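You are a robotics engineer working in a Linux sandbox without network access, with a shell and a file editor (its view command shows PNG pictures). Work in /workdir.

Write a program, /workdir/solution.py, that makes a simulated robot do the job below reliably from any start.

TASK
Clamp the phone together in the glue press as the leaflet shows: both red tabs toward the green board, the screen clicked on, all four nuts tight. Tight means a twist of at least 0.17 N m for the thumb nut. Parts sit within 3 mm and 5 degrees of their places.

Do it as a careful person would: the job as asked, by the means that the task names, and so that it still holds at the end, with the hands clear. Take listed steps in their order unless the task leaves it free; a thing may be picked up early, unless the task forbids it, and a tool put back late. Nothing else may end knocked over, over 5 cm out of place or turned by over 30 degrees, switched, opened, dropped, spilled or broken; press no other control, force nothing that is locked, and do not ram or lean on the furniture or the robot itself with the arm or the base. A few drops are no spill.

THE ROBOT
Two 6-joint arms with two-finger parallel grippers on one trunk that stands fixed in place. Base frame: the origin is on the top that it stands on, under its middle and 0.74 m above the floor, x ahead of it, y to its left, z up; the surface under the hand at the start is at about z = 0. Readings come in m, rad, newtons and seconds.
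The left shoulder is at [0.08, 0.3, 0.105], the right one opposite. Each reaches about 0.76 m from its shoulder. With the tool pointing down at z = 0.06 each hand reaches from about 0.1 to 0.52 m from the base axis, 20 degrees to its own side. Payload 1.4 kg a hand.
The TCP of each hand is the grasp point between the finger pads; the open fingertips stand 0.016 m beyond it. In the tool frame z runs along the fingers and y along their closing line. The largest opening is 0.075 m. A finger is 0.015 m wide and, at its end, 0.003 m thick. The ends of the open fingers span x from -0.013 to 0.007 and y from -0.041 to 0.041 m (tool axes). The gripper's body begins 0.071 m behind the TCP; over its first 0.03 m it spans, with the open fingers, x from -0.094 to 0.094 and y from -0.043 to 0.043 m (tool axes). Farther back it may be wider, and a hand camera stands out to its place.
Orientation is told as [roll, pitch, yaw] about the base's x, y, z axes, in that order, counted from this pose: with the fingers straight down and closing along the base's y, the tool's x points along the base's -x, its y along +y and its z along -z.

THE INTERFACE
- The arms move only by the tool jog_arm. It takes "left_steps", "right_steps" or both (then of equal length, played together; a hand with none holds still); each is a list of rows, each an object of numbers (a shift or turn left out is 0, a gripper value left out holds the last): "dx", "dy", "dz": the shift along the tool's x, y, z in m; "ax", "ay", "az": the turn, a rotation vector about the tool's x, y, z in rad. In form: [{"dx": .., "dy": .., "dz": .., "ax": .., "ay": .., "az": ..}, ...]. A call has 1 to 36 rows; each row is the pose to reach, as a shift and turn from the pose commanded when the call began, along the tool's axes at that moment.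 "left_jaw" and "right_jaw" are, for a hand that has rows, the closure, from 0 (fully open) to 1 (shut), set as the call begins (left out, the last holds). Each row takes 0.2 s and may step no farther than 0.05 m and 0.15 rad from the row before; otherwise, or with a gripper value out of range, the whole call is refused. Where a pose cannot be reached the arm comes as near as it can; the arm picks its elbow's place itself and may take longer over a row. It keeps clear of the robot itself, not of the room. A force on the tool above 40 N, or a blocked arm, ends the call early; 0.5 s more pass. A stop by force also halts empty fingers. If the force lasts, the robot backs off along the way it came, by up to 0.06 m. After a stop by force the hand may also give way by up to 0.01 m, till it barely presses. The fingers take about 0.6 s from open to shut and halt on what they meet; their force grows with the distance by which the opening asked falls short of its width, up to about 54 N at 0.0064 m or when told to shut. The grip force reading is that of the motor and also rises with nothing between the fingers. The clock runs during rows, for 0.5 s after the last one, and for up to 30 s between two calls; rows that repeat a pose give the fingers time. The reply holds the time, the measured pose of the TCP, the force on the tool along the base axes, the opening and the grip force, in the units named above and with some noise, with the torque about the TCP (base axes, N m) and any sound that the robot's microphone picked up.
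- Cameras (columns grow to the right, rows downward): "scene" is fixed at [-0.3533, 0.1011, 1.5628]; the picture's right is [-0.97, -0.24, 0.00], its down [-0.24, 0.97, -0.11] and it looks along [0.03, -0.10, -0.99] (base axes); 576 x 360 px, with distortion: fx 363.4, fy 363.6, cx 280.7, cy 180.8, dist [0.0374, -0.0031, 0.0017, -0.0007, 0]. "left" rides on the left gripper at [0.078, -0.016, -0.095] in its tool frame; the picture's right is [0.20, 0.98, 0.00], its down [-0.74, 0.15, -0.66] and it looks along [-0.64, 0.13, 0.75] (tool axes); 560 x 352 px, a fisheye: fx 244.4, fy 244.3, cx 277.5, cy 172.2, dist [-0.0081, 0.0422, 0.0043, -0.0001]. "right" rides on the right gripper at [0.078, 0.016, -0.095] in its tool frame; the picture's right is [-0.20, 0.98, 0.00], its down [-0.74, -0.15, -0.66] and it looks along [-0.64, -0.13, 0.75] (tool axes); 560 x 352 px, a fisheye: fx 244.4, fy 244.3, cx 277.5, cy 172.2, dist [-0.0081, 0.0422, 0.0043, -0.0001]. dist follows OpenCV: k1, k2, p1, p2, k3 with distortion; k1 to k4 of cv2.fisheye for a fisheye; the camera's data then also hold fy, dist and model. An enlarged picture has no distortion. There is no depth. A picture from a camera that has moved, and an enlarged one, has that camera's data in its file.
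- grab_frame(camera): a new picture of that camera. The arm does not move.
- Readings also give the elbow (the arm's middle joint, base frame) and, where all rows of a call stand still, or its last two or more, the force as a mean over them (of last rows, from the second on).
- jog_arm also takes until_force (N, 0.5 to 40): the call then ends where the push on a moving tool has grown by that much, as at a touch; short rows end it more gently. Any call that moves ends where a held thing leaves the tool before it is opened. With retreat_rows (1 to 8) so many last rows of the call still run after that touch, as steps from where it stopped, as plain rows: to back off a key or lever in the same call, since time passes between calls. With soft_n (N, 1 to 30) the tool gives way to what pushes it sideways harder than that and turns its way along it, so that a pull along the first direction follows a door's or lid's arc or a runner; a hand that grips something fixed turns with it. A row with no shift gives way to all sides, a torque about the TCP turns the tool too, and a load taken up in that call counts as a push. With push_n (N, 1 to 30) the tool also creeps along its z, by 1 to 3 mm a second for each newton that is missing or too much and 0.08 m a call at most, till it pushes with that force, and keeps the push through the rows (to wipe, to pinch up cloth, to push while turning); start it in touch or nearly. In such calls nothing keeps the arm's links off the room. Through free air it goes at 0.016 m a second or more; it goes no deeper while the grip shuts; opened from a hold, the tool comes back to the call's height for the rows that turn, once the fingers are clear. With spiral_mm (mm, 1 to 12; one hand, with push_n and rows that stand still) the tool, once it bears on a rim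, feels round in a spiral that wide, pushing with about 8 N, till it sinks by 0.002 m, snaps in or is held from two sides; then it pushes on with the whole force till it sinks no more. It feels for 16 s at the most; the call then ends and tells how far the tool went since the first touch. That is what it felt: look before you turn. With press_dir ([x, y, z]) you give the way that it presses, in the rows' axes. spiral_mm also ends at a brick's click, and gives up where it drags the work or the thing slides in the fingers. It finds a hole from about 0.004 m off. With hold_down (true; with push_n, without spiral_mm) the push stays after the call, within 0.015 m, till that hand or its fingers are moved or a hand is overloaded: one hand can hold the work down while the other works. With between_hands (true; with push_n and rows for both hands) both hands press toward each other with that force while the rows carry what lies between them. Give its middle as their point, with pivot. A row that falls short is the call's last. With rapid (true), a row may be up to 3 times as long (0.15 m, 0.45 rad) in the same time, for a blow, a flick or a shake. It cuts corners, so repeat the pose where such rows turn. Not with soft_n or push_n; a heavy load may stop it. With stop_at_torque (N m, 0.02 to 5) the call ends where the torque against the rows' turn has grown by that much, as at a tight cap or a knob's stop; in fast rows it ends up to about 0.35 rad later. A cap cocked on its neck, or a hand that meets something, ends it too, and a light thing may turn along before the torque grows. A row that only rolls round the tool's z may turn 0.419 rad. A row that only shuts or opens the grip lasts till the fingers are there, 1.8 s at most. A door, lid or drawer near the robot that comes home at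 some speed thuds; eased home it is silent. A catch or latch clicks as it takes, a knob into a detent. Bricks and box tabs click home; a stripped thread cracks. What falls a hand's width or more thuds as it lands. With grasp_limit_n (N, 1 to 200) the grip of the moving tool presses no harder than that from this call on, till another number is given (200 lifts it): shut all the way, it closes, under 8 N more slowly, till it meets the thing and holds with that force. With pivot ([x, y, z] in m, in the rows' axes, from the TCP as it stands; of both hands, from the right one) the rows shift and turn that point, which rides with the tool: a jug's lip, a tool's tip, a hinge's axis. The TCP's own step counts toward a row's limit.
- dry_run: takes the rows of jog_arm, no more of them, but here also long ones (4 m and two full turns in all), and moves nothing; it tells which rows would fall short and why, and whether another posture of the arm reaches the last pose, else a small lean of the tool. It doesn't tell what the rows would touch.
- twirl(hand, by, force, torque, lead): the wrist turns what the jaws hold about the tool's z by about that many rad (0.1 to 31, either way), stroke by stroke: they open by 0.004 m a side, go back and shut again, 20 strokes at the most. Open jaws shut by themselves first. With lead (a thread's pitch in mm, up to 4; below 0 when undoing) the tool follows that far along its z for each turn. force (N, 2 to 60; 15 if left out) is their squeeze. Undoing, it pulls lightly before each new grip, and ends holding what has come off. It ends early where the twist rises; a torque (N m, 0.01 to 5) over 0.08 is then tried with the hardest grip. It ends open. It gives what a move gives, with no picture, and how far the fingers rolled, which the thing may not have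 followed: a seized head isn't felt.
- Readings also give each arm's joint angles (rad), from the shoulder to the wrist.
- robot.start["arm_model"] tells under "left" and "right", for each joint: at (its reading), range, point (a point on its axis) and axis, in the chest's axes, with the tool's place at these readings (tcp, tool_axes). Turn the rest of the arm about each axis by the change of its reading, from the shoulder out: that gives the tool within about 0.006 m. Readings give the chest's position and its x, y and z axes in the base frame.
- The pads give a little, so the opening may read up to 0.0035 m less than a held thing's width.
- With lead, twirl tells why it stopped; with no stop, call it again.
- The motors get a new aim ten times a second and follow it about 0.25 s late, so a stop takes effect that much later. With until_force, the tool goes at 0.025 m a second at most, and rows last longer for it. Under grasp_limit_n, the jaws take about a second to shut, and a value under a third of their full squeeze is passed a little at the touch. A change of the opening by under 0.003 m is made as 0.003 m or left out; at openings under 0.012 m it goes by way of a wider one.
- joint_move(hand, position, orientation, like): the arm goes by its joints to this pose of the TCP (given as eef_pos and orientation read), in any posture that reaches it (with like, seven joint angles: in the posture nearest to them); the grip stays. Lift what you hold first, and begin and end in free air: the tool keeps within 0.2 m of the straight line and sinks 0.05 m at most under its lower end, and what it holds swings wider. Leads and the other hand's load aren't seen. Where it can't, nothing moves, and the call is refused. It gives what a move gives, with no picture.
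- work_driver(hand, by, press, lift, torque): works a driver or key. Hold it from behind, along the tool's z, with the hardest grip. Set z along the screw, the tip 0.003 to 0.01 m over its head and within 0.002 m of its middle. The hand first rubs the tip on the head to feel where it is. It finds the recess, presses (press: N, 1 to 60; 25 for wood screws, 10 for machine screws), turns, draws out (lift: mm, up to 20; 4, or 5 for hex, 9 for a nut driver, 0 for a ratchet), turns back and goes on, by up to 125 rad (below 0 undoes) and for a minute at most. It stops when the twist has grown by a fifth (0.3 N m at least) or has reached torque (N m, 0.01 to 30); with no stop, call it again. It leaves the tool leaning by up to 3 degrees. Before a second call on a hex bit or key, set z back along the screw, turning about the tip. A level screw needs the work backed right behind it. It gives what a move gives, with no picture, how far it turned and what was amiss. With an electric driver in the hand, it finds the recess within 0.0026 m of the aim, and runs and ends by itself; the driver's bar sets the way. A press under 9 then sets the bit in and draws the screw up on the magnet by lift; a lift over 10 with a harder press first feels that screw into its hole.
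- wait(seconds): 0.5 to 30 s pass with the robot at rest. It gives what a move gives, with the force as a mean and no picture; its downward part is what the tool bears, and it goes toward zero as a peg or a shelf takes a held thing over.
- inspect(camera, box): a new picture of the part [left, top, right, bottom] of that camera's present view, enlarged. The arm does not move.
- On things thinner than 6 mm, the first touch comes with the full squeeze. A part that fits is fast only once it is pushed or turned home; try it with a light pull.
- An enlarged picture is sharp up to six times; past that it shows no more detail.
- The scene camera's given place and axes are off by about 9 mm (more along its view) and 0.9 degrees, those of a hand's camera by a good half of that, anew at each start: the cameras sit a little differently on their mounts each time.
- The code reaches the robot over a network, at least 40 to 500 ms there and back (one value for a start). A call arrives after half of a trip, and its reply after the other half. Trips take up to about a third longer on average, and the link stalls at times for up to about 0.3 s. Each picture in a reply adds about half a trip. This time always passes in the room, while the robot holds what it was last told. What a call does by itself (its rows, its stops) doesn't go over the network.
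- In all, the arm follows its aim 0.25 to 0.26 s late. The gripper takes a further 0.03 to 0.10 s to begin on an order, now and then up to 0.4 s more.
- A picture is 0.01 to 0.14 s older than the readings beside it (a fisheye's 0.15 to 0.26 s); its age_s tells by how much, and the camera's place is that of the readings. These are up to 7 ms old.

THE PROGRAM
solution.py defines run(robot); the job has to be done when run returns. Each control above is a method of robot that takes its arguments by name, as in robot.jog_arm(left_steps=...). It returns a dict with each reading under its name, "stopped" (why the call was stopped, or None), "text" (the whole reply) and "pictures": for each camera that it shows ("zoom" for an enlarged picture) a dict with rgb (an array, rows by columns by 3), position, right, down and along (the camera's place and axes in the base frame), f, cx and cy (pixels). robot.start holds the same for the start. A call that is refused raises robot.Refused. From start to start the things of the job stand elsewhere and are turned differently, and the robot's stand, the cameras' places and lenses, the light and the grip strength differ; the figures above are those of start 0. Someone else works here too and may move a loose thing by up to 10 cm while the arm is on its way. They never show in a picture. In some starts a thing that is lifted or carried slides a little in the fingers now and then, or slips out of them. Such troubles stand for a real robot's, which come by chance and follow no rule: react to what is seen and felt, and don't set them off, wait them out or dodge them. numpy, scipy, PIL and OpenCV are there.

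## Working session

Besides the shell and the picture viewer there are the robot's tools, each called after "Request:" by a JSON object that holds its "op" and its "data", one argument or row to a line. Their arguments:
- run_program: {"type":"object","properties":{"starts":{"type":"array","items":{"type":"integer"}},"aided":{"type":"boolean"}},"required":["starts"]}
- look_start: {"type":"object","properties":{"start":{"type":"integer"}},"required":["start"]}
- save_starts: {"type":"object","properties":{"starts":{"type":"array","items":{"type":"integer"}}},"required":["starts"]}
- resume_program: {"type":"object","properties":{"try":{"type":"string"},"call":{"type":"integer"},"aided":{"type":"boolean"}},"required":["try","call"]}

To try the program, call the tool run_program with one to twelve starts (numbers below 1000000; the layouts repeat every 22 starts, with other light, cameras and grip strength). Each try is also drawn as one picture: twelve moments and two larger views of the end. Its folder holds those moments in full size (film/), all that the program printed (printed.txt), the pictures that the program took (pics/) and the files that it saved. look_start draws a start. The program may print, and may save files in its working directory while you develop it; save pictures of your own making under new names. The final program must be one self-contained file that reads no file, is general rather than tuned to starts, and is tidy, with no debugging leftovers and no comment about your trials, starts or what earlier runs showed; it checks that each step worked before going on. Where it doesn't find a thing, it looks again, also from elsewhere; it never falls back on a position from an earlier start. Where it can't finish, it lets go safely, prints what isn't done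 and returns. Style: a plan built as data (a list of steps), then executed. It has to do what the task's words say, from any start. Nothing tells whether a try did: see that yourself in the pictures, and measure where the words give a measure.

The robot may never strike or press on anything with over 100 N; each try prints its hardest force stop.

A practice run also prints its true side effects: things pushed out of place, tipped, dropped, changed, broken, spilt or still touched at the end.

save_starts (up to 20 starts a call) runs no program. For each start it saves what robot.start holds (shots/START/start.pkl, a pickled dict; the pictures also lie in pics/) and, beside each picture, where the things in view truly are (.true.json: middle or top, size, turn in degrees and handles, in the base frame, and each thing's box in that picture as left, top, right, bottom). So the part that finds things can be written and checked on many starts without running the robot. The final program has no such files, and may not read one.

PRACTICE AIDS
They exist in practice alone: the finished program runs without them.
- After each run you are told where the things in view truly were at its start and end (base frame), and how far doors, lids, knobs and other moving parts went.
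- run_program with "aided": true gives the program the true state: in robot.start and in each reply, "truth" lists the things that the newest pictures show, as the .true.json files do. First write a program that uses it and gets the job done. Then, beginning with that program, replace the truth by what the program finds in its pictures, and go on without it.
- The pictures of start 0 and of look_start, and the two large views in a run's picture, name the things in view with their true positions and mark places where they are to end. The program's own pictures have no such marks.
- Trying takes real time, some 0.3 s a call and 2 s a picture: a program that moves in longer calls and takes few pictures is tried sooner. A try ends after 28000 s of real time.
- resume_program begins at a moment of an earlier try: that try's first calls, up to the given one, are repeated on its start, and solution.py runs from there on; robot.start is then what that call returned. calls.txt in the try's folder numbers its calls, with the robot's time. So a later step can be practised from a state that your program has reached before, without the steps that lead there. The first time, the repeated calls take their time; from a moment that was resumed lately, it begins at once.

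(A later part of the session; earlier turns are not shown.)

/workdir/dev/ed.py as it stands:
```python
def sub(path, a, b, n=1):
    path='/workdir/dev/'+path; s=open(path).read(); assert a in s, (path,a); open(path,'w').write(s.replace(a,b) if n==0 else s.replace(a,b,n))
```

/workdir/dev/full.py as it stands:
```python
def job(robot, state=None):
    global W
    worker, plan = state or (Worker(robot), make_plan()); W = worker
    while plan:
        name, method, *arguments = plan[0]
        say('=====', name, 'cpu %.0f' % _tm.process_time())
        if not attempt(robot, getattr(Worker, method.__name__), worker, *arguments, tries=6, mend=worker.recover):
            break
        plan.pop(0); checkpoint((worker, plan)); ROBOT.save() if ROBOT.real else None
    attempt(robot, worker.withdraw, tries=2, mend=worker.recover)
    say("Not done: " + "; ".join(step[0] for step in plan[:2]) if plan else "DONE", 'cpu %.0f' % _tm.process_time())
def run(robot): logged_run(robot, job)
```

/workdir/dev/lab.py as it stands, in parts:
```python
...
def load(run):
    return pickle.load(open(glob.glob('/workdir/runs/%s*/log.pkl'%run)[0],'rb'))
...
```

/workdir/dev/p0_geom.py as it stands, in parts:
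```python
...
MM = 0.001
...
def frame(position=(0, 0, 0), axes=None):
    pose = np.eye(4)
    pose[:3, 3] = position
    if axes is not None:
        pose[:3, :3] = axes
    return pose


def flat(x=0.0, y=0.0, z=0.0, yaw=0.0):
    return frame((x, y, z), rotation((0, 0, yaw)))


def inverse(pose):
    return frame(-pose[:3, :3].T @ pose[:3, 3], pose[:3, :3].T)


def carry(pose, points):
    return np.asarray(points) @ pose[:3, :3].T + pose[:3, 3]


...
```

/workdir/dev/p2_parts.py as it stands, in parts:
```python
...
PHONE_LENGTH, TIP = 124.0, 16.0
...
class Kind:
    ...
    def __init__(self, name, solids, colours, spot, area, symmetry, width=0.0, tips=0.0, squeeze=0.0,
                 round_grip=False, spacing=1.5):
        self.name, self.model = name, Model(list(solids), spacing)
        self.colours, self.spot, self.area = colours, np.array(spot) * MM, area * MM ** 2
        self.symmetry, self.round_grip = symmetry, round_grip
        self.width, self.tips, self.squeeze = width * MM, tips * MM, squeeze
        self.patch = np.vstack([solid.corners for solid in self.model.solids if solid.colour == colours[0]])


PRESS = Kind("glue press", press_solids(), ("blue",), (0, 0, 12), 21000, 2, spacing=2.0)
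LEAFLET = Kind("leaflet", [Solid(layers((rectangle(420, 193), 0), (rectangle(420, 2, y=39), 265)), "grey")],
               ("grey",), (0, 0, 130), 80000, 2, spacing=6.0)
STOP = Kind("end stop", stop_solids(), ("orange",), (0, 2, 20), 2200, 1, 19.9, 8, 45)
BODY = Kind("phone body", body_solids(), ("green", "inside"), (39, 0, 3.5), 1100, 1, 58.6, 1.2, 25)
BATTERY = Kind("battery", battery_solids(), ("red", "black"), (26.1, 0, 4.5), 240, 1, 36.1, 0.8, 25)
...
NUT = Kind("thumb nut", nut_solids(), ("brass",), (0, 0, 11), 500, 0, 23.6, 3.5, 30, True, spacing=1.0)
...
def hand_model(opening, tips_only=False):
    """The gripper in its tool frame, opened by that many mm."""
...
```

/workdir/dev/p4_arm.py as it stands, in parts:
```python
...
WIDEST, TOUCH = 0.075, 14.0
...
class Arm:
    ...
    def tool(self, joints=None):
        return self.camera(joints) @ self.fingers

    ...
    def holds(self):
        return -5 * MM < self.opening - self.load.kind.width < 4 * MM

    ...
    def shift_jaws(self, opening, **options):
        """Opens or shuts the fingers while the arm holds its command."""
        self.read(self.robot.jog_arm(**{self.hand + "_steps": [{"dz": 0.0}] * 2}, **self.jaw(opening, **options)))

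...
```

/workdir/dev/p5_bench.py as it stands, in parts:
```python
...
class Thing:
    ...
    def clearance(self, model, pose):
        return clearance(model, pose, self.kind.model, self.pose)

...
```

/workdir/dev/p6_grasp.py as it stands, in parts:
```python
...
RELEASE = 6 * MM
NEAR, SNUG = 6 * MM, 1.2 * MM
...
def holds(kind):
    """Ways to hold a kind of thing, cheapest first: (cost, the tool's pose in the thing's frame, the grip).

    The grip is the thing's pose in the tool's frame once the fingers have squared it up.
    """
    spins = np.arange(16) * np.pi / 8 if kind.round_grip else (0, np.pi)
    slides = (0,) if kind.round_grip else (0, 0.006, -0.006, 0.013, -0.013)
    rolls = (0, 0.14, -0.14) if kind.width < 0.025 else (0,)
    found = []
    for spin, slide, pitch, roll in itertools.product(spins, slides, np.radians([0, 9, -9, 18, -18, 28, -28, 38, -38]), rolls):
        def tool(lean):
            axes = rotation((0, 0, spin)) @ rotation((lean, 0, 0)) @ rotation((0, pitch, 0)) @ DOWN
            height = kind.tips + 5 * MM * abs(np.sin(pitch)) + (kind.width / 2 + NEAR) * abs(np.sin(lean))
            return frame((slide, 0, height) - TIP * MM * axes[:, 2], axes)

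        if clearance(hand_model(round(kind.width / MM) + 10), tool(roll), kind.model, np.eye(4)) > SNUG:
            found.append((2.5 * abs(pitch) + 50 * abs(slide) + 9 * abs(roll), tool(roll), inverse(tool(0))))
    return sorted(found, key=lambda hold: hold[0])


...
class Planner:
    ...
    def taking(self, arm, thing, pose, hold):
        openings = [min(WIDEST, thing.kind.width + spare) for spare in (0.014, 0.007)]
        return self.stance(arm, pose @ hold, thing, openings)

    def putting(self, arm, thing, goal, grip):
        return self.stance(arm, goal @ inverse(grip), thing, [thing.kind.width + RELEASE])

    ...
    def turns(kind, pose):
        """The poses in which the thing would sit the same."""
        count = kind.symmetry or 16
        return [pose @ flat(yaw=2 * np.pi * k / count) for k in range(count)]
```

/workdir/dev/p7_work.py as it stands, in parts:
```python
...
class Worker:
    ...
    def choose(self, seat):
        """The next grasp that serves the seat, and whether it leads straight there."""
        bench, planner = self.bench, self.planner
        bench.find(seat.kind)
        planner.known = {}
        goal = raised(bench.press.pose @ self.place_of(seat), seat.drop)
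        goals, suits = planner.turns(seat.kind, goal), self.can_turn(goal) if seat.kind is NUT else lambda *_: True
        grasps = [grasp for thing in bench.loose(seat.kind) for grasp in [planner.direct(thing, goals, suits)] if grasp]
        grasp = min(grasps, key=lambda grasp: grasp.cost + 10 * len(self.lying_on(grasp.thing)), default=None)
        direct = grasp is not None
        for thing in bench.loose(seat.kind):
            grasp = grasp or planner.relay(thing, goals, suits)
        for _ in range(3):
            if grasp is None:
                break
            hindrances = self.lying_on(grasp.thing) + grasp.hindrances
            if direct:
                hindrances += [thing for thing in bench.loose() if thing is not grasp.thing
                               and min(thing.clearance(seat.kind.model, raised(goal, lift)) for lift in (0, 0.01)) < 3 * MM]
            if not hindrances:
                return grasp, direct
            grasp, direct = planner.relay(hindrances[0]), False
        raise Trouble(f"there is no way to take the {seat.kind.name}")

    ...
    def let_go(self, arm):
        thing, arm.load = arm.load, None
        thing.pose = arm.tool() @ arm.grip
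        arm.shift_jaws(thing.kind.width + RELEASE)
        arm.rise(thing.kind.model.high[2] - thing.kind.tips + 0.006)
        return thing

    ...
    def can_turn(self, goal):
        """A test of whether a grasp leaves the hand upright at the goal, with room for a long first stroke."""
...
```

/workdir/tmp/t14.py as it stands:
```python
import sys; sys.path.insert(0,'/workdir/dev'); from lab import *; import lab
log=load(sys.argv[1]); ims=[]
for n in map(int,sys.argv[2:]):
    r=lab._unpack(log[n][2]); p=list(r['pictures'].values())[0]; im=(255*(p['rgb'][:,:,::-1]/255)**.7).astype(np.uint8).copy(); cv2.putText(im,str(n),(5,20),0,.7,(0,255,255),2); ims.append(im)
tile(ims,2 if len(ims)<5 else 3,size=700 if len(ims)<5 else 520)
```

View /workdir/shots/2/pics/000_scene.png

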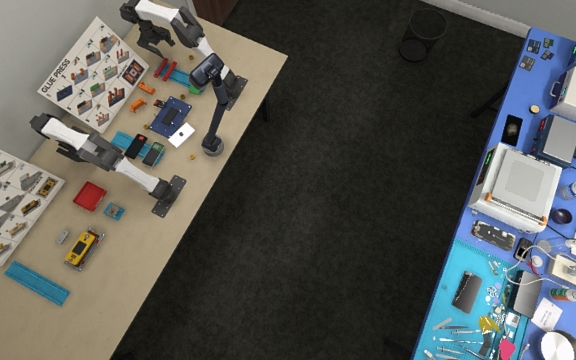

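```bash
cd /workdir/dev && python - <<'EOF'
from ed import sub
sub('p2_parts.py','''if solid.colour == colours[0]])

''','''if solid.colour == colours[0]])
        self.length = self.model.high[0] - self.model.low[0]

    def span(self, grip):
        """How wide it is between the fingers in this grip. It is taken by its ends only to be moved aside."""
        return self.width if self.round_grip or abs(grip[1, 1]) > 0.7 else self.length

''')
sub('p4_arm.py','self.opening - self.load.kind.width < 4','self.opening - self.load.kind.span(self.grip) < 4')
sub('p6_grasp.py','''    spins = np.arange(16) * np.pi / 8 if kind.round_grip else (0, np.pi)
''','''    count = 16 if kind.round_grip else 4 if kind.length < WIDEST - RELEASE else 2
    spins = np.arange(count) * 2 * np.pi / count
''')
sub('p6_grasp.py','''            return frame((slide, 0, height) - TIP * MM * axes[:, 2], axes)

        if clearance(hand_model(round(kind.width / MM) + 10), tool(roll), kind.model, np.eye(4)) > SNUG:
            found.append((2.5 * abs(pitch) + 50 * abs(slide) + 9 * abs(roll), tool(roll), inverse(tool(0))))
''','''            return frame(carry(flat(yaw=spin), (slide, 0, height)) - TIP * MM * axes[:, 2], axes)

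        span = kind.span(tool(0))
        if clearance(hand_model(round(span / MM) + 10), tool(roll), kind.model, np.eye(4)) > SNUG:
            cost = 2.5 * abs(pitch) + 50 * abs(slide) + 9 * abs(roll) + 1.5 * (span > kind.width)
            found.append((cost, tool(roll), inverse(tool(0))))
''')
sub('p6_grasp.py','min(WIDEST, thing.kind.width + spare)','min(WIDEST, thing.kind.span(hold) + spare)')
sub('p6_grasp.py','[thing.kind.width + RELEASE]','[thing.kind.span(grip) + RELEASE]')
sub('p7_work.py','arm.shift_jaws(thing.kind.width + RELEASE)','arm.shift_jaws(thing.kind.span(arm.grip) + RELEASE)')
sub('p7_work.py','''        goals, suits = planner.turns(seat.kind, goal), self.can_turn(goal) if seat.kind is NUT else lambda *_: True
''','''        goals = planner.turns(seat.kind, goal)
        suits = self.can_turn(goal) if seat.kind is NUT else lambda arm, goal, grip: seat.kind.span(grip) == seat.kind.width
''')
EOF
cd ..; python tmp/t22.py 19; dev/build.sh dev/full.py
```

```text
19 [272. 210.] L1.2 L1.3 L1.5 L~ery1.5L0.9 L1.0 L0.9 L0.0 L1.1 L2.2 L0.0[32,0] L1.1[31,0] L1.6[32,0] R~nut2.2L0.4[32,0] 16s
```

Request:
{"op": "run_program", "data": {
  "starts": [2,8,15,19],
  "aided": true
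}}

```text
start 2: the program ran to its end; ended at 1792 s after 887 calls; force stops 0; side effects: none; picture: runs/020_start2/film.png
truly, at the start (base frame, m): end stop middle [0.438, -0.021, 0.013], turned -21.0 degrees; end stop middle [0.451, -0.122, 0.013], turned 87.0 degrees; open phone body middle [0.228, 0.162, 0.015], turned -88.0 degrees; slim battery middle [0.347, -0.078, 0.01], turned 2.0 degrees; press pad middle [0.236, -0.262, 0.016], turned -87.0 degrees; pressure plate middle [0.163, 0.018, 0.019], turned -104.0 degrees; clamp bar middle [0.4, -0.255, 0.017], turned 3.0 degrees; clamp bar middle [0.45, -0.252, 0.017], turned 3.0 degrees; replacement screen middle [0.324, 0.165, 0.013], turned -88.0 degrees; thumb nut middle [0.062, 0.091, 0.007], turned 78.0 degrees; thumb nut middle [0.341, 0.057, 0.007], turned 59.0 degrees; thumb nut middle [0.27, -0.163, 0.007], turned 33.0 degrees; thumb nut middle [0.351, -0.38, 0.007], turned 153.0 degrees; parts rest middle [0.338, -0.257, 0.006], turned -87.0 degrees; parts rest middle [0.321, 0.165, 0.006], turned -88.0 degrees; scrap tray middle [0.37, 0.46, 0.012], turned -90.0 degrees
truly, at the end (base frame, m): end stop middle [0.265, -0.107, 0.025], turned -90.0 degrees; end stop middle [0.265, 0.027, 0.025], turned 90.0 degrees; open phone body middle [0.265, -0.039, 0.023], turned -90.0 degrees; press pad middle [0.265, -0.04, 0.032], turned -89.0 degrees; pressure plate middle [0.266, -0.04, 0.049], turned -89.0 degrees; clamp bar middle [0.266, -0.005, 0.047], turned -90.0 degrees; clamp bar middle [0.266, -0.076, 0.047], turned -89.0 degrees; replacement screen middle [0.265, -0.039, 0.027], turned -89.0 degrees; thumb nut middle [0.312, -0.076, 0.059], turned 33.0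 degrees; thumb nut middle [0.312, -0.004, 0.059], turned 167.0 degrees; thumb nut middle [0.218, -0.004, 0.059], turned 91.0 degrees; thumb nut middle [0.218, -0.076, 0.059], turned -138.0 degrees; cracked lcd middle [0.24, 0.47, 0.015], turned -90.0 degrees; parts rest middle [0.24, 0.47, 0.006], turned -90.0 degrees; handset back cover middle [0.255, 0.66, 0.038], turned -90.0 degrees; scrap tray middle [0.37, 0.46, 0.012], turned -90.0 degrees
47 r=2029]   press 1.0 258 [ 0.08 -0.03  0.15  0.16 -0.07 -0.1 ] f 618
[#778 t=1647 r=2029]   nut 0.93 100 [ 0.01 -0.17 -0.31  0.02 -0.03  0.  ] z 52.3
[#787 t=1659 r=2046]   wind 0.71 [0.07 0.11 0.11 0.08 0.21 0.27 0.47] drag 0.04 0.022 60.3
[#793 t=1667 r=2054]   press 0.94 379 [ 0.44 -0.55  0.06 -0.01  0.11 -0.12] f 660
[#793 t=1667 r=2054]   nut 0.95 103 [-0.22 -0.37  0.14  0.04 -0.01 -0.  ] z 52.6
[#806 t=1683 r=2081]   wind 0.71 [0.28 0.26 0.16 0.21 0.27 0.26 0.26 0.26 0.29 0.32 0.31] drag 0.04 0.022 60.0
[#812 t=1692 r=2089]   press 0.98 251 [ 0.23  0.05  0.27  0.18 -0.02 -0.11] f 582
[#812 t=1692 r=2090]   nut 0.94 101 [-0.02 -0.27 -0.21  0.03  0.01  0.  ] z 52.3
[#816 t=1698 r=2098]   wind 0.13 [0.33 0.33] drag 0.04 0.0224 59.9
[#822 t=1706 r=2106]   press 0.93 399 [ 0.23 -0.09 -0.28  0.04 -0.15 -0.13] f 660
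[#822 t=1706 r=2107]   nut 0.95 102 [ 0.14 -0.29  0.06  0.03  0.01  0.  ] z 53.0
[#826 t=1713 r=2114]   wind 0.07 [0.46] drag 0.04 0.0226 60.3
[#832 t=1720 r=2123]   press 0.97 250 [-0.19 -0.52  0.18  0.08 -0.05 -0.09] f 613
[#832 t=1720 r=2123]   nut 0.92 99 [ 0.08 -0.19 -0.    0.01 -0.01 -0.  ] z 52.3
[#837 t=1728 r=2133]   wind 0.20 [0.19 0.24 0.51] drag 0.04 0.022 59.7
[#843 t=1735 r=2141]   press 0.93 378 [ 0.27 -0.59  0.1  -0.1  -0.01  0.  ] f 660
[#843 t=1735 r=2141]   nut 0.94 101 [-0.12 -0.28 -0.31  0.03 -0.02  0.  ] z 52.3
[#849 t=1744 r=2152]   wind 0.26 [0.23 0.19 0.32 0.33] drag 0.04 0.022 60.5
[#855 t=1752 r=2160]   press 0.97 254 [ 0.28 -0.32  0.05  0.13 -0.02 -0.06] f 586
[#855 t=1752 r=2160]   nut 0.94 102 [-0.05 -0.26  0.07  0.02  0.02 -0.  ] z 52.4
[#859 t=1758 r=2167]   wind 0.13 [0.31 0.33] drag 0.04 0.022 60.3
[#861 t=1761 r=2170] ===== look the work over cpu 168
Trouble: the end stop does not show in its place.
[#861 t=1761 r=2171] TROUBLE
[#866 t=1767 r=2175] things GONE []
Trouble: the end stop does not show in its place.
[#866 t=1767 r=2175] TROUBLE
[#870 t=1771 r=2178] things GONE []
Trouble: the end stop does not show in its place.
[#870 t=1771 r=2178] TROUBLE
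[#874 t=1774 r=2182] things GONE []
Trouble: the end stop does not show in its place.
[#874 t=1774 r=2182] TROUBLE
[#878 t=1778 r=2185] things GONE []
Trouble: the end stop does not show in its place.
[#878 t=1778 r=2185] TROUBLE
[#882 t=1782 r=2188] things GONE []
Trouble: the end stop does not show in its place.
[#882 t=1782 r=2189] TROUBLE
[#886 t=1786 r=2192] things GONE []
[#887 t=1792 r=2195] Not done: look the work over cpu 169
[#887 t=1792 r=2195] end

start 8: the program ran to its end; ended at 2637 s after 1281 calls; force stops 0; side effects: none; picture: runs/020_start8/film.png
truly, at the start (base frame, m): end stop middle [0.461, -0.002, 0.013], turned 75.0 degrees; end stop middle [0.434, -0.094, 0.013], turned 8.0 degrees; open phone body middle [0.252, 0.189, 0.015], turned -92.0 degrees; slim battery middle [0.132, 0.175, 0.002], turned -127.0 degrees; press pad middle [0.165, -0.241, 0.016], turned -102.0 degrees; pressure plate middle [0.276, -0.227, 0.024], turned -95.0 degrees; clamp bar middle [0.326, -0.274, 0.017], turned -12.0 degrees; clamp bar middle [0.375, -0.284, 0.017], turned -12.0 degrees; replacement screen middle [0.348, 0.186, 0.013], turned -92.0 degrees; thumb nut middle [0.12, 0.059, 0.007], turned -178.0 degrees; thumb nut middle [0.369, -0.094, 0.007], turned 104.0 degrees; thumb nut middle [0.355, -0.011, 0.007], turned -13.0 degrees; parts rest middle [0.345, 0.186, 0.006], turned -92.0 degrees; parts rest middle [0.266, -0.262, 0.006], turned -102.0 degrees; scrap tray middle [0.37, 0.46, 0.012], turned -90.0 degrees; cracked lcd middle [0.24, 0.47, 0.015], turned -90.0 degrees
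truly, at the end (base frame, m): end stop middle [0.265, 0.027, 0.025], turned 90.0 degrees; end stop middle [0.265, -0.107, 0.025], turned -90.0 degrees; open phone body middle [0.265, -0.039, 0.023], turned -90.0 degrees; press pad middle [0.265, -0.038, 0.032], turned -90.0 degrees; pressure plate middle [0.264, -0.04, 0.049], turned -90.0 degrees; clamp bar middle [0.266, -0.005, 0.047], turned -90.0 degrees; clamp bar middle [0.266, -0.075, 0.047], turned -90.0 degrees; replacement screen middle [0.265, -0.039, 0.027], turned -90.0 degrees; thumb nut middle [0.312, -0.004, 0.059], turned -114.0 degrees; thumb nut middle [0.312, -0.076, 0.059], turned 67.0 degrees; thumb nut middle [0.218, -0.004, 0.059], turned -29.0 degrees; thumb nut middle [0.218, -0.076, 0.059], turned 63.0 degrees; cracked lcd middle [0.24, 0.47, 0.015], turned -90.0 degrees; parts rest middle [0.24, 0.47, 0.006], turned -90.0 degrees; handset back cover middle [0.255, 0.66, 0.038], turned -90.0 degrees; handset chassis middle [0.255, 0.66, 0.028], turned -90.0 degrees
 r=2914]   press 0.95 379 [ 0.08 -0.4  -0.12 -0.16  0.09  0.12] f 641
[#1173 t=2497 r=2915]   nut 0.91 98 [-0.28 -0.37  0.17  0.04 -0.03  0.  ] z 52.5
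[#1179 t=2505 r=2925]   wind 0.26 [0.31 0.3  0.31 0.32] drag 0.05 0.0225 53.2
[#1185 t=2513 r=2933]   press 0.95 234 [ 0.29 -0.04 -0.06  0.18 -0.   -0.09] f 576
[#1185 t=2513 r=2933]   nut 0.94 101 [ 0.02 -0.29 -0.09  0.01  0.03  0.  ] z 52.2
[#1190 t=2521 r=2944]   wind 0.13 [0.36 0.37] drag 0.05 0.0225 52.8
[#1196 t=2528 r=2955]   press 0.91 387 [ 0.27 -0.59 -0.42 -0.07 -0.26 -0.09] f 656
[#1196 t=2528 r=2955]   nut 0.94 102 [ 0.27 -0.36 -0.06  0.05  0.02  0.  ] z 52.9
[#1206 t=2541 r=2979]   wind 0.52 [0.28 0.28 0.28 0.2  0.11 0.33 0.46] drag 0.05 0.0222 52.8
[#1212 t=2548 r=2989]   press 0.97 240 [ 0.72 -0.13 -0.14  0.15 -0.04 -0.2 ] f 596
[#1212 t=2548 r=2989]   nut 0.9 97 [ 0.07 -0.34  0.13  0.01 -0.03 -0.  ] z 52.3
[#1219 t=2558 r=3005]   wind 0.39 [0.29 0.13 0.12 0.48] drag 0.05 0.0222 53.2
[#1225 t=2565 r=3014]   press 0.93 382 [ 1.23 -0.94 -0.22 -0.12 -0.02 -0.11] f 648
[#1225 t=2565 r=3014]   nut 0.93 100 [-0.1  -0.35 -0.18  0.04 -0.02  0.  ] z 52.3
[#1231 t=2574 r=3030]   wind 0.20 [0.2  0.36 0.37] drag 0.05 0.0222 52.2
[#1237 t=2582 r=3038]   press 0.94 234 [ 0.17  0.02  0.01  0.23  0.01 -0.05] f 575
[#1237 t=2582 r=3039]   nut 0.92 99 [ 0.03 -0.17 -0.02  0.01  0.03 -0.  ] z 52.2
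[#1242 t=2589 r=3050]   wind 0.13 [0.33 0.4 ] drag 0.05 0.0222 53.7
[#1248 t=2596 r=3059]   press 0.93 392 [-0.18  0.1  -0.12 -0.1  -0.44  0.05] f 644
[#1248 t=2596 r=3060]   nut 0.91 98 [ 0.33 -0.37  0.05  0.04  0.05 -0.  ] z 52.9
[#1253 t=2605 r=3066]   wind 0.07 [0.42] drag 0.05 0.0225 52.9
[#1255 t=2608 r=3069] ===== look the work over cpu 294
Trouble: the end stop does not show in its place.
[#1255 t=2608 r=3069] TROUBLE
[#1260 t=2613 r=3074] things GONE []
Trouble: the end stop does not show in its place.
[#1260 t=2613 r=3074] TROUBLE
[#1264 t=2617 r=3077] things GONE []
Trouble: the end stop does not show in its place.
[#1264 t=2617 r=3077] TROUBLE
[#1268 t=2620 r=3080] things GONE []
Trouble: the end stop does not show in its place.
[#1268 t=2620 r=3081] TROUBLE
[#1272 t=2624 r=3084] things GONE []
Trouble: the end stop does not show in its place.
[#1272 t=2624 r=3084] TROUBLE
[#1276 t=2628 r=3087] things GONE []
Trouble: the end stop does not show in its place.
[#1276 t=2628 r=3087] TROUBLE
[#1280 t=2631 r=3090] things GONE []
[#1281 t=2637 r=3093] Not done: look the work over cpu 295
[#1281 t=2637 r=3093] end

start 15: the program ran to its end; ended at 1666 s after 673 calls; force stops 0; side effects: none; picture: runs/020_start15/film.png
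truly, at the start (base frame, m): end stop middle [0.436, 0.129, 0.013], turned -152.0 degrees; end stop middle [0.475, -0.018, 0.013], turned 11.0 degrees; open phone body middle [0.202, 0.377, 0.015], turned -107.0 degrees; slim battery middle [0.278, 0.202, 0.014], turned 17.0 degrees; press pad middle [0.24, -0.135, 0.016], turned -95.0 degrees; pressure plate middle [0.332, -0.143, 0.025], turned -95.0 degrees; clamp bar middle [0.404, -0.149, 0.017], turned -5.0 degrees; clamp bar middle [0.454, -0.154, 0.017], turned -5.0 degrees; replacement screen middle [0.293, 0.349, 0.013], turned -107.0 degrees; thumb nut middle [0.384, 0.057, 0.007], turned 173.0 degrees; thumb nut middle [0.335, -0.008, 0.007], turned -57.0 degrees; thumb nut middle [0.407, 0.204, 0.007], turned -168.0 degrees; parts rest middle [0.29, 0.349, 0.006], turned -107.0 degrees; parts rest middle [0.342, -0.144, 0.006], turned -95.0 degrees; leaflet middle [0.614, 0.11, 0.133], turned -90.0 degrees; scrap tray middle [0.37, 0.61, 0.012], turned -90.0 degrees
truly, at the end (base frame, m): end stop middle [0.265, 0.043, 0.025], turned -90.0 degrees; end stop middle [0.265, 0.177, 0.025], turned 90.0 degrees; press pad middle [0.264, 0.109, 0.033], turned -90.0 degrees; pressure plate middle [0.265, 0.111, 0.05], turned 90.0 degrees; clamp bar middle [0.266, 0.147, 0.048], turned -90.0 degrees; clamp bar middle [0.265, 0.075, 0.048], turned -90.0 degrees; replacement screen middle [0.265, 0.111, 0.028], turned -90.0 degrees; thumb nut middle [0.312, 0.074, 0.06], turned 67.0 degrees; thumb nut middle [0.14, 0.226, 0.007], turned -164.0 degrees; thumb nut middle [0.218, 0.074, 0.06], turned 113.0 degrees; thumb nut middle [0.218, 0.146, 0.06], turned -76.0 degrees; parts rest middle [0.24, 0.62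, 0.006], turned -90.0 degrees; parts rest middle [0.29, 0.349, 0.006], turned -107.0 degrees; handset back cover middle [0.255, 0.81, 0.038], turned -90.0 degrees; parts rest middle [0.342, -0.144, 0.006], turned -95.0 degrees; screw stand middle [0.37, 0.81, 0.006], turned -90.0 degrees
  0.11  0.1  -0.07] [-0.2, 2.4, 8.2]
[#601 t=1450 r=1654]   pull 3.95 [ 1.38 -1.03  1.3  -0.5  -0.52 -0.14] [-2.1, -0.8, -13.7] [  0.14  -1.19  -0.96  -0.45   0.03 134.58]
[#607 t=1461 r=1664]   press 0.93 334 [-0.91  0.65  0.26 -0.02  0.41  0.17] f 542
[#607 t=1461 r=1665]   nut 0.95 103 [ 0.12 -0.17 -0.55  0.02  0.01 -0.  ] z 57.6
[#610 t=1473 r=1675]   stroke 3.49, 25.1 left 0.0225 [-1.48 -0.19 -0.55] [ 0.28 -0.59 -1.07] [-1.5, -1.8, -2.6] [0.14, -0.1, 0.02]
[#614 t=1485 r=1686]   stroke 3.49, 21.6 left 0.0228 [-0.58 -0.52 -1.08] [ 0.91 -0.94 -1.62] [1.1, 2.8, 1.0] [0.09, -0.06, 0.04]
[#618 t=1498 r=1698]   stroke 3.50, 18.1 left 0.023 [ 0.21 -0.76 -0.64] [ 0.4  -0.71 -1.39] [2.0, 5.2, 0.0] [-0.07, 0.07, 0.01]
[#622 t=1510 r=1711]   stroke 3.49, 14.6 left 0.0223 [-0.28 -0.64 -1.33] [ 1.05 -0.88 -1.93] [-1.0, -2.9, 0.5] [0.13, -0.11, 0.04]
[#626 t=1523 r=1723]   stroke 3.48, 11.1 left 0.0228 [ 0.02 -0.6  -0.81] [-0.07 -0.31 -1.38] [1.1, 1.5, 0.0] [0.11, -0.01, 0.07]
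[#630 t=1536 r=1738]   stroke 3.49, 7.6 left 0.0228 [-0.37 -0.8  -1.25] [ 1.06 -1.31 -1.62] [2.6, 3.8, -0.2] [-0.07, -0.02, 0.08]
[#634 t=1548 r=1753]   stroke 3.49, 4.1 left 0.0225 [ 0.39 -0.51  1.19] [-0.03 -0.55  0.37] [1.2, 2.9, 1.2] [0.04, -0.11, 0.04]
[#638 t=1561 r=1767]   stroke 3.49, 0.7 left 0.023 [ 0.07 -0.76 -0.15] [ 0.39 -0.68 -0.86] [1.6, 3.4, 0.9] [-0.04, -0.05, 0.08]
[#642 t=1569 r=1775]   stroke 0.63, 0.0 left 0.0228 [ 0.7  -0.99 -1.58] [ 0.22 -1.28 -1.28] [0.3, -5.3, -0.8] [0.02, 0.02, 0.09]
[#646 t=1573 r=1781]   press 0.94 311 [ 0.24 -0.86 -0.09 -0.09  0.28 -0.07] f 576
[#646 t=1573 r=1781]   nut 0.94 102 [-0.04 -0.21 -0.17  0.01  0.01  0.  ] z 52.9
[#646 t=1573 r=1781] ===== screw nut 4 on cpu 255
Trouble: there is no way to take the thumb nut.
[#646 t=1573 r=1791] TROUBLE
[#651 t=1589 r=1801] things GONE []
Trouble: there is no way to take the thumb nut.
[#651 t=1589 r=1810] TROUBLE
[#655 t=1602 r=1818] things GONE []
Trouble: there is no way to take the thumb nut.
[#655 t=1602 r=1827] TROUBLE
[#659 t=1615 r=1836] things GONE []
Trouble: there is no way to take the thumb nut.
[#659 t=1615 r=1845] TROUBLE
[#663 t=1628 r=1855] things GONE []
Trouble: there is no way to take the thumb nut.
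[#663 t=1628 r=1863] TROUBLE
[#667 t=1641 r=1871] things GONE []
Trouble: there is no way to take the thumb nut.
[#667 t=1641 r=1881] TROUBLE
[#671 t=1654 r=1889] things GONE []
[#673 t=1666 r=1896] Not done: screw nut 4 on; bring nut 1 to bear on its bar cpu 312
[#673 t=1666 r=1896] end

start 19: the program ran to its end; ended at 552 s after 242 calls; force stops 2, the hardest at 50 N; side effects: none; picture: runs/020_start19/film.png
truly, at the start (base frame, m): end stop middle [0.368, 0.24, 0.013], turned -165.0 degrees; end stop middle [0.331, 0.078, 0.013], turned -95.0 degrees; open phone body middle [0.111, 0.483, 0.015], turned -104.0 degrees; slim battery middle [0.259, 0.33, 0.002], turned 179.0 degrees; press pad middle [0.233, -0.037, 0.016], turned -87.0 degrees; pressure plate middle [0.144, 0.134, 0.019], turned 48.0 degrees; clamp bar middle [0.398, -0.03, 0.017], turned 3.0 degrees; clamp bar middle [0.448, -0.028, 0.017], turned 3.0 degrees; replacement screen middle [0.204, 0.46, 0.013], turned -104.0 degrees; thumb nut middle [0.475, 0.122, 0.007], turned 127.0 degrees; thumb nut middle [0.476, 0.372, 0.007], turned 36.0 degrees; thumb nut middle [0.367, 0.521, 0.007], turned 92.0 degrees; thumb nut middle [0.519, -0.035, 0.007], turned -120.0 degrees; leaflet middle [0.614, 0.21, 0.133], turned -90.0 degrees; parts rest middle [0.201, 0.46, 0.006], turned -104.0 degrees; parts rest middle [0.336, -0.033, 0.006], turned -87.0 degrees
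truly, at the end (base frame, m): end stop middle [0.265, 0.143, 0.025], turned -90.0 degrees; end stop middle [0.265, 0.277, 0.025], turned 91.0 degrees; open phone body middle [0.266, 0.209, 0.023], turned -90.0 degrees; slim battery middle [0.25, 0.066, 0.002], turned -177.0 degrees; press pad middle [0.233, -0.037, 0.016], turned -87.0 degrees; pressure plate middle [0.144, 0.134, 0.019], turned 48.0 degrees; clamp bar middle [0.398, -0.03, 0.017], turned 3.0 degrees; clamp bar middle [0.448, -0.028, 0.017], turned 3.0 degrees; replacement screen middle [0.204, 0.46, 0.013], turned -104.0 degrees; thumb nut middle [0.475, 0.122, 0.007], turned 127.0 degrees; thumb nut middle [0.519, -0.035, 0.007], turned -120.0 degrees; parts rest middle [0.201, 0.46, 0.006], turned -104.0 degrees; cracked lcd middle [0.24, 0.72, 0.015], turned -90.0 degrees; parts rest middle [0.24, 0.72, 0.006], turned -90.0 degrees; scrap tray middle [0.37, 0.71, 0.012], turned -90.0 degrees; cover thumb screw middle [0.255, 0.857, 0.044], turned -90.0 degrees
215 t=506 r=592]   press 0.85 414 [-4.71  0.46 -4.97  0.23  1.32 -0.37] f 538
[#215 t=506 r=593]   load 0 0.67 56 [ 0.22 -0.26 -0.79 -0.19 -2.32  0.25]
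[#215 t=506 r=593]   off [ -0.86   4.75 -14.24   0.11   0.46   0.27]
#216 jog_arm stops so far: 1, the hardest at 50 N | stopped in row 2 (left hand): the force on the tool passed its limit at 50 N (the readings are from after the stop) 
[#216 t=508 r=596]   STOP [-0.9, 10.7, 18.7] [0.1, 0.17, -0.06] 0.0352
#217 joint_move stops so far: 1, the hardest at 50 N 
#218 joint_move stops so far: 1, the hardest at 50 N 
#219 jog_arm stops so far: 2, the hardest at 50 N | stopped in row 4 (left hand): the force on the tool passed its limit at 49 N (the readings are from after the stop) 
[#219 t=512 r=601]   STOP [-0.7, 0.6, 7.0] [0.1, 0.06, -0.01] 0.0352
#220 joint_move stops so far: 2, the hardest at 50 N 
#221 joint_move stops so far: 2, the hardest at 50 N 
Trouble: the left arm did not get through.
[#221 t=514 r=603] TROUBLE
#222 joint_move stops so far: 2, the hardest at 50 N 
#223 jog_arm stops so far: 2, the hardest at 50 N 
#224 joint_move stops so far: 2, the hardest at 50 N 
#225 jog_arm stops so far: 2, the hardest at 50 N 
#226 joint_move stops so far: 2, the hardest at 50 N 
Trouble: the left arm did not get through.
[#226 t=525 r=615] TROUBLE
#227 joint_move stops so far: 2, the hardest at 50 N 
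#228 jog_arm stops so far: 2, the hardest at 50 N 
#229 joint_move stops so far: 2, the hardest at 50 N 
#230 jog_arm stops so far: 2, the hardest at 50 N 
#231 joint_move stops so far: 2, the hardest at 50 N 
Trouble: the left arm did not get through.
[#231 t=532 r=624] TROUBLE
#232 joint_move stops so far: 2, the hardest at 50 N 
#233 jog_arm stops so far: 2, the hardest at 50 N 
#234 joint_move stops so far: 2, the hardest at 50 N 
#235 jog_arm stops so far: 2, the hardest at 50 N 
#236 joint_move stops so far: 2, the hardest at 50 N 
Trouble: the left arm did not get through.
[#236 t=538 r=630] TROUBLE
#237 jog_arm stops so far: 2, the hardest at 50 N 
#238 jog_arm stops so far: 2, the hardest at 50 N 
Trouble: the battery is not in the fingers.
[#238 t=543 r=636] TROUBLE
#239 joint_move stops so far: 2, the hardest at 50 N 
#240 jog_arm stops so far: 2, the hardest at 50 N 
[#241 t=546 r=642] things GONE []
#242 jog_arm stops so far: 2, the hardest at 50 N 
[#242 t=552 r=646] Not done: lay the battery in, its tab toward the board; lay the screen on, its tab toward the board cpu 144
[#242 t=552 r=646] end
```

```bash
cd /workdir; grep -v "stops so far" runs/020_start19/printed.txt | cut -c1-210 | head -170
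```

```text
[#0 t=0 r=0] ===== find the press and the parts cpu 1
[#3 t=7 r=7]   press 0.9 657 [  14.27  -14.16    6.     -1.95   -1.16 -178.06]
[#5 t=12 r=12]   press 0.91 650 [   1.75    7.22    4.96   -0.39   -0.48 -179.91]
[#7 t=19 r=17]   press 0.92 593 [ 1.78  0.08 -2.79 -0.43 -0.07 -0.41]
[#9 t=22 r=21]   press 0.92 629 [ 1.24  0.81  2.23 -0.6   0.39  0.22]
[#11 t=28 r=26]   press 0.9 654 [-0.79 -0.6   0.7  -0.33  0.41  0.27]
[#13 t=31 r=29]   press 0.93 597 [-1.04 -0.14 -1.91  0.76  0.02  0.14]
[#15 t=36 r=33]   press 0.9 570 [-1.6   1.14  0.09  0.02  0.02  0.06]
[#16 t=36 r=38] leaflet 316 0.69 [  3.36 345.59   5.38  -0.16  -0.23  -0.48]
[#16 t=36 r=38] right errors [-0.027  0.011  0.004 -0.045 -0.009  0.008  0.005  0.004  0.001 -0.006 -0.004 -0.002  0.002  0.     0.    -0.002 -0.004 -0.006  0.001 -0.    -0.001  0.005  0.002 -0.012] fingers [ 1
[#16 t=36 r=67] things 
     pressure plate [168. 132.   6.  -2.  -5.  48.] merit 152 NEW 
     pad            [253. -40.   9.  -1.   1.  92.] merit 109 NEW 
     end stop       [384. 236.  -0.  -0.  -0. -76.] merit 72 NEW 
     end stop       [351.  69.  -2.   0.   0.  -6.] merit 69 NEW 
     clamp bar      [421. -34.  10.  -0.  -0.  92.] merit 51 NEW 
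     battery        [281. 326.   1.   3.   2. 179.] merit 33 NEW 
     phone body     [ 127.  495.    5.    0.   -0. -105.] merit 31 NEW 
     thumb nut      [490. 117.   3.  -0.   3.   0.] merit 28 NEW 
     thumb nut      [492. 363.   4.   0.   2.   0.] merit 20 NEW 
     thumb nut      [385. 507.   4.  -2.   1.   0.] merit 15 NEW 
     screen         [ 221.  465.    5.   -4.   -1. -100.] merit 12 NEW GONE []
[#19 t=64 r=83]   press 0.91 633 [ -13.62   -3.3    -7.09    3.07   -3.1  -178.6 ]
[#21 t=72 r=90]   press 0.92 650 [ -2.46  -8.92   1.14  -0.56   2.04 179.62]
[#23 t=77 r=95]   press 0.92 580 [-1.77  1.21 -1.46  0.56  0.11  0.07]
[#25 t=84 r=100]   press 0.91 627 [ 0.85 -0.21  0.52  0.41  0.41  0.23]
[#27 t=88 r=103]   press 0.92 588 [ 0.18 -0.06 -0.23  0.1   0.43 -0.14]
[#29 t=92 r=107]   press 0.94 616 [-0.24  0.24  0.36  0.11 -0.09 -0.1 ]
[#31 t=98 r=112]   press 0.85 526 [-0.94  0.83 -0.74 -0.13 -0.15 -0.15]
[#32 t=98 r=114] left errors [ 0.004  0.001  0.004  0.028  0.027 -0.009 -0.003 -0.001  0.007  0.003  0.006 -0.001  0.029 -0.002 -0.     0.001 -0.001 -0.003 -0.    -0.001 -0.    -0.002 -0.003  0.004] fingers [ 0
[#32 t=98 r=118] things 
     phone body     [ 131.  489.    5.    3.   -2. -106.] merit 50 NEW 
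     screen         [ 227.  460.   11.   -0.   -0. -104.] merit 44 NEW 
     thumb nut      [531. -33.   5.  -0.   0.   0.] merit 9 NEW GONE ['phone body', 'screen']
[#32 t=98 r=118] ===== put end stop 1 on its pins cpu 31
[#32 t=98 r=119] plan left end stop direct cost 0.00 hold [ 0.  0. 24.  0.  0.  0.] open 0.0339
[#35 t=107 r=129] things 
     thumb nut      [498. 371.   0.  -1.   1.  -0.] merit 35 NEW GONE ['thumb nut']
[#37 t=110 r=133]   close 0.87 119 [ 0.27  0.35 -0.54  0.14 -0.15 -0.1 ] at [384.43 238.54  -1.19   0.19  -0.01 -75.63] f 832
[#39 t=115 r=136]   down [-0.04  0.91  0.21  0.13 -0.26 -0.13] [1.2, -0.1, 1.1]
[#40 t=116 r=137]   grip 0.0196 40.0 [-0.06  0.   -1.49  0.    0.12  0.  ]
[#44 t=123 r=147]   press 0.94 790 [-0.63 -0.13 -1.14 -0.34  0.13 -0.1 ] f 628
[#44 t=123 r=148]   load 0 0.9 102 [ 0.28  0.03 -0.18 -0.12 -0.07 -0.22]
[#44 t=123 r=148]   off [ 1.02  0.96 -1.11 -0.29  0.09 -0.23]
[#45 t=128 r=152]   settled [ 0.42 -0.28  0.14  0.09  0.03  0.06]
[#46 t=130 r=155]   lowered 6.1 [-0.05  0.37 -0.76  0.08  0.21 -0.  ] [-0.2, 0.6, -0.8]
[#47 t=132 r=156]   lowered 0.0 [ 0.15  0.66 -0.21  0.2   0.31  0.1 ] [0.5, 0.0, 5.3]
[#53 t=138 r=164]   press 0.94 1187 [ 0.49  0.17  0.04 -0.29  0.22  0.23] f 507
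[#53 t=138 r=164]   seat end stop 0.98 152 [-0.23 -0.05 -0.07  0.11 -0.04 -0.24]
[#53 t=138 r=164] ===== put end stop 2 on its pins cpu 35
[#53 t=138 r=169] plan left end stop relay to [270.  60.   0.   0.   0.   0.] cost 0.00 hold [ 0.  0. 24.  0.  0.  0.] open 0.0339
[#55 t=146 r=176] things GONE []
[#57 t=155 r=186]   close 0.89 137 [ 0.48  0.26 -0.38 -1.    0.57 -0.3 ] at [352.18  68.99   0.47  -0.57  -0.6   -5.68] f 834
[#59 t=159 r=189]   down [ 0.64 -0.79  0.14 -0.15  0.07  0.04] [0.2, 0.5, 1.1]
[#60 t=160 r=190]   grip 0.0196 39.9 [-0.89  0.   -1.06  0.   -0.07  0.  ]
[#65 t=171 r=202] plan left end stop direct cost 2.07 hold [   1.06   -0.     24.76   28.16   -0.   -177.8 ] open 0.0339
[#68 t=181 r=213] things GONE []
[#70 t=187 r=219]   close 0.83 97 [ 0.35  1.54 -0.32  0.54 -0.05  0.46] at [270.82  60.4    1.02   0.06  -0.19   0.59] f 856
[#73 t=192 r=223]   down [-0.34 -1.05  0.35 -0.34 -0.03 -0.06] [-1.6, 1.5, 0.2]
[#74 t=194 r=224]   grip 0.0196 40.8 [ 0.14  0.   -0.34  0.    0.14  0.  ]
[#78 t=203 r=238]   press 0.93 630 [-4.42  0.7   0.48  0.28  0.38 -0.15] f 630
[#78 t=203 r=238]   load 0 0.86 68 [-0.38  0.21 -0.4   0.48  0.32 -0.86]
[#78 t=203 r=238]   off [-3.96 -0.01  1.28  0.29  0.04 -0.77]
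[#81 t=215 r=250]   settled [ 1.49  0.03 -0.62  0.   -0.13  0.15]
#82 jog_arm stopped in row 6 (left hand): the force on the tool changed by as much as was asked 
[#82 t=217 r=253]   STOP [-1.2, 0.6, -1.5] [0.0, 0.01, 0.01] 0.0196
[#83 t=218 r=254]   lowered 6.1 [-0.34  0.03  1.08  0.21 -0.05 -0.2 ] [0.3, 0.3, 0.2]
[#84 t=220 r=256]   lowered 0.0 [-0.56  0.79 -0.24  0.08 -0.07 -0.16] [3.1, 0.3, 6.8]
[#90 t=226 r=262]   press 0.92 1020 [-2.16  1.94  0.64  0.04  0.35  0.06] f 520
[#90 t=226 r=263]   seat end stop 0.99 139 [-0.63 -0.53  0.32 -0.35  0.53  0.04]
[#90 t=226 r=263] ===== lay the phone body between the stops cpu 57
[#90 t=226 r=264] plan left phone body direct cost 5.00 hold [  6.    -0.    17.2    0.    -0.   180.01] open 0.0726
[#93 t=235 r=271] things GONE []
[#95 t=237 r=276]   close 1.0 546 [-0.5  -0.98  0.24  0.22  1.31  0.09] at [ 135.98  484.99   13.34   -0.14    1.05 -105.33] f 574
[#97 t=241 r=278]   down [-0.08  0.3   0.8   0.19  0.11  0.01] [0.0, 0.1, 0.7]
[#98 t=243 r=279]   grip 0.0579 23.3 [-0.5   0.   -1.71  0.   -0.17  0.  ]
[#102 t=250 r=290]   press 0.91 403 [-1.26 -0.12 -0.29  0.02  0.67 -0.08] f 602
[#102 t=250 r=294]   load 0 1.0 506 [-0.16  0.09 -0.44 -0.32 -0.23 -0.03]
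[#102 t=250 r=294]   off [ 1.86 -0.55  1.51 -0.14 -0.24  0.32]
[#105 t=264 r=307]   settled [-0.23  0.33 -0.11 -0.01  0.05 -0.04]
[#106 t=266 r=309]   lowered 14.0 [-0.58  0.6  -1.14  0.05  0.33  0.03] [0.7, 0.4, 1.2]
[#107 t=268 r=311]   lowered 0.3 [-0.18  0.4  -0.39  0.12  0.57  0.21] [-1.1, 1.0, 4.9]
[#113 t=274 r=318]   press 0.89 700 [ 0.27  0.41 -0.11 -0.12  0.31 -0.07] f 516
[#113 t=274 r=320]   seat phone body 1.0 469 [-0.46  0.17 -0.16  0.13  0.02  0.27]
[#113 t=274 r=320] ===== lay the battery in, its tab toward the board cpu 64
[#113 t=274 r=325] plan left battery relay to [270.  60.   0.   0.   0.   0.] cost 1.50 hold [  0.     0.    16.8    0.     0.   -90.01] open 0.075
[#115 t=282 r=332] things GONE []
[#118 t=290 r=342]   close 0.91 118 [0.24 0.09 0.47 0.12 0.08 0.05] at [281.97 328.83  -1.6    0.31   1.52 178.36] f 916
[#121 t=295 r=346]   down [ 1.69  0.93 -1.17  0.23 -0.34  0.05] [-0.7, 2.0, 8.5]
[#122 t=297 r=347]   grip 0.0642 21.8 [-0.51  0.    0.76  0.    0.01 -0.  ]
[#127 t=310 r=360] plan left battery direct cost 0.83 hold [ 0.   0.  16.8  0.   0.   0. ] open 0.0501
[#130 t=318 r=371] things GONE []
[#132 t=326 r=378]   close 0.86 154 [-0.9   0.52  0.95  0.12 -0.35 -0.13] at [271.49  60.34  -0.08  -0.5   -0.41  -0.13] f 934
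[#134 t=329 r=380]   down [ 0.68 -0.57 -0.8   0.   -0.44 -0.08] [0.0, 1.0, 3.6]
[#135 t=331 r=381]   grip 0.0352 23.1 [-1.55  0.    0.9   0.   -0.52  0.  ]
[#139 t=339 r=391]   press 0.89 433 [ 0.52  0.8   0.13 -0.17 -0.12  0.25] f 575
[#139 t=339 r=392]   load 0 1.0 40 [ 0.44  0.17 -0.31 -0.04  1.71 -0.15]
[#139 t=339 r=392]   off [-0.52  1.24  1.06 -1.76 -0.29 -0.21]
[#142 t=351 r=402]   settled [ 1.16  0.07 -0.08 -0.02 -0.04  0.12]
[#143 t=353 r=404]   lowered 0.5 [-0.44 -0.4  -0.42  0.08  0.05 -0.18] [1.3, -0.7, 3.4]
[#144 t=354 r=405]   lowered 0.0 [-0.02 -0.23  0.36  0.08  0.11 -0.01] [-2.1, 1.9, 0.5]
[#150 t=360 r=412]   press 0.9 742 [ 0.71  0.35  0.11 -0.12  0.22  0.23] f 533
[#150 t=360 r=412]   seat battery 1.0 40 [ 0.37  0.99 -2.04  0.78 -0.21 -0.16]
[#153 t=365 r=418]   press 0.9 674 [ 1.2   0.55  0.14 -0.1   0.03  0.21] f 480
[#153 t=365 r=418]   seat battery 0.8 72 [ 8.37  1.97 -0.19  4.15 -5.33  2.84]
Trouble: the battery does not sit in its place.
[#153 t=365 r=419] TROUBLE
[#157 t=370 r=428] things GONE []
[#157 t=370 r=431] plan left battery direct cost 2.49 hold [-6.   0.  16.8  0.   0.   0. ] open 0.0501
[#159 t=382 r=441] things GONE []
[#161 t=390 r=451]   close 0.77 67 [ 0.49 -0.91  0.19 -3.43  5.41 -2.5 ] at [295.13 219.56  22.     0.52   0.65 -89.75] f 933
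[#163 t=394 r=453]   down [ 0.5  -0.2  -0.21  0.02 -0.26  0.11] [-0.4, -0.5, 0.9]
[#164 t=400 r=458]   grip 0.0422 22.1 [-0.51  0.   -0.15  0.   -0.2   0.  ]
Trouble: the fingers have missed the battery.
[#164 t=400 r=458] TROUBLE
[#169 t=406 r=467] things GONE []
[#169 t=406 r=469] plan left battery direct cost 1.72 hold [ 6.   0.  16.8  0.   0.   0. ] open 0.0501
[#171 t=412 r=476] things GONE []
[#173 t=419 r=484]   close 0.66 58 [ 1.19  0.17  0.82 -0.66 -0.07 -0.33] at [296.32 219.73  22.82   0.05   0.07 -90.09] f 930
[#175 t=422 r=486]   down [-0.36  0.13  0.52 -0.37 -0.    0.18] [-0.2, -0.2, 1.4]
[#176 t=428 r=491]   grip 0.0438 23.3 [-0.89  0.   -0.79  0.   -0.78  0.  ]
Trouble: the fingers have missed the battery.
[#176 t=428 r=491] TROUBLE
[#181 t=433 r=498] things GONE []
[#181 t=433 r=500] plan left battery direct cost 1.56 hold [-2.5   0.   17.39  0.   -9.    0.  ] open 0.0501
[#183 t=439 r=506] things GONE []
[#185 t=445 r=513]   close 0.65 56 [ 0.55  2.3   0.27 -0.41  0.04 -0.32] at [296.86 222.03  23.09  -0.3   -0.21 -90.4 ] f 925
[#187 t=449 r=516]   down [ 0.37 -0.56  0.08 -0.01 -0.26  0.07] [-0.3, 0.4, 1.2]
[#188 t=455 r=521]   grip 0.0422 22.3 [-0.97  0.   -0.46  0.   -0.18  0.  ]
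Trouble: the fingers have missed the battery.
[#188 t=455 r=521] TROUBLE
[#193 t=460 r=532] things GONE []
[#193 t=460 r=536] plan left battery direct cost 2.26 hold [  0.     0.    16.8    0.    -0.   180.01] open 0.0431
[#196 t=477 r=550] things 
     thumb nut      [494. 365.   4.   0.  -0.  -0.] merit 24 NEW GONE ['thumb nut']
[#198 t=485 r=559]   close 0.62 68 [-0.11  5.15  2.49  0.38 -0.21  0.23] at [296.75 227.18  25.58   0.17  -0.08 -90.18] f 929
[#201 t=490 r=563]   down [ 1.11 -0.82  0.92 -0.12 -0.44  0.08] [-2.3, -0.3, 2.3]
[#202 t=492 r=565]   grip 0.0354 23.5 [ 0.25  0.   -1.09  0.    0.03  0.  ]
[#206 t=496 r=572]   press 0.88 483 [ 0.07  0.64 -0.1  -0.14  0.29 -0.  ] f 539
[#206 t=496 r=573]   load 1 0.72 46 [  2.53   0.39  -3.31   0.32 -11.52   0.47]
[#206 t=496 r=573]   off [  1.29   5.54  -2.6  -11.56   0.25   0.47]
[#209 t=500 r=579]   press 0.84 448 [-0.01  0.28  0.33 -0.08  0.14 -0.19] f 566
[#209 t=500 r=580]   load 2 0.65 55 [  6.07  -0.72 -14.2   -0.35   2.93  -0.23]
[#209 t=500 r=580]   off [ -0.84   1.64 -12.78   2.62  -0.66  -0.65]
[#212 t=503 r=585]   press 0.86 434 [-1.52  0.57 -2.02  0.28  0.44 -0.29] f 529
[#212 t=503 r=586]   load 1 0.67 56 [ 2.49 -0.87 -5.6  -0.11 -2.54  0.17]
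[#212 t=503 r=586]   off [ -0.65   4.94 -13.14  -0.88   0.12   0.27]
[#215 t=506 r=592]   press 0.85 414 [-4.71  0.46 -4.97  0.23  1.32 -0.37] f 538
[#215 t=506 r=593]   load 0 0.67 56 [ 0.22 -0.26 -0.79 -0.19 -2.32  0.25]
[#215 t=506 r=593]   off [ -0.86   4.75 -14.24   0.11   0.46   0.27]
[#216 t=508 r=596]   STOP [-0.9, 10.7, 18.7] [0.1, 0.17, -0.06] 0.0352
[#219 t=512 r=601]   STOP [-0.7, 0.6, 7.0] [0.1, 0.06, -0.01] 0.0352
Trouble: the left arm did not get through.
[#221 t=514 r=603] TROUBLE
Trouble: the left arm did not get through.
[#226 t=525 r=615] TROUBLE
Trouble: the left arm did not get through.
[#231 t=532 r=624] TROUBLE
Trouble: the left arm did not get through.
[#236 t=538 r=630] TROUBLE
Trouble: the battery is not in the fingers.
[#238 t=543 r=636] TROUBLE
[#241 t=546 r=642] things GONE []
[#242 t=552 r=646] Not done: lay the battery in, its tab toward the board; lay the screen on, its tab toward the board cpu 144
[#242 t=552 r=646] end
```

```bash
cd /workdir && python tmp/t14.py 020_start19 139 150 153 161 206 209
```

```text
(no output)
```

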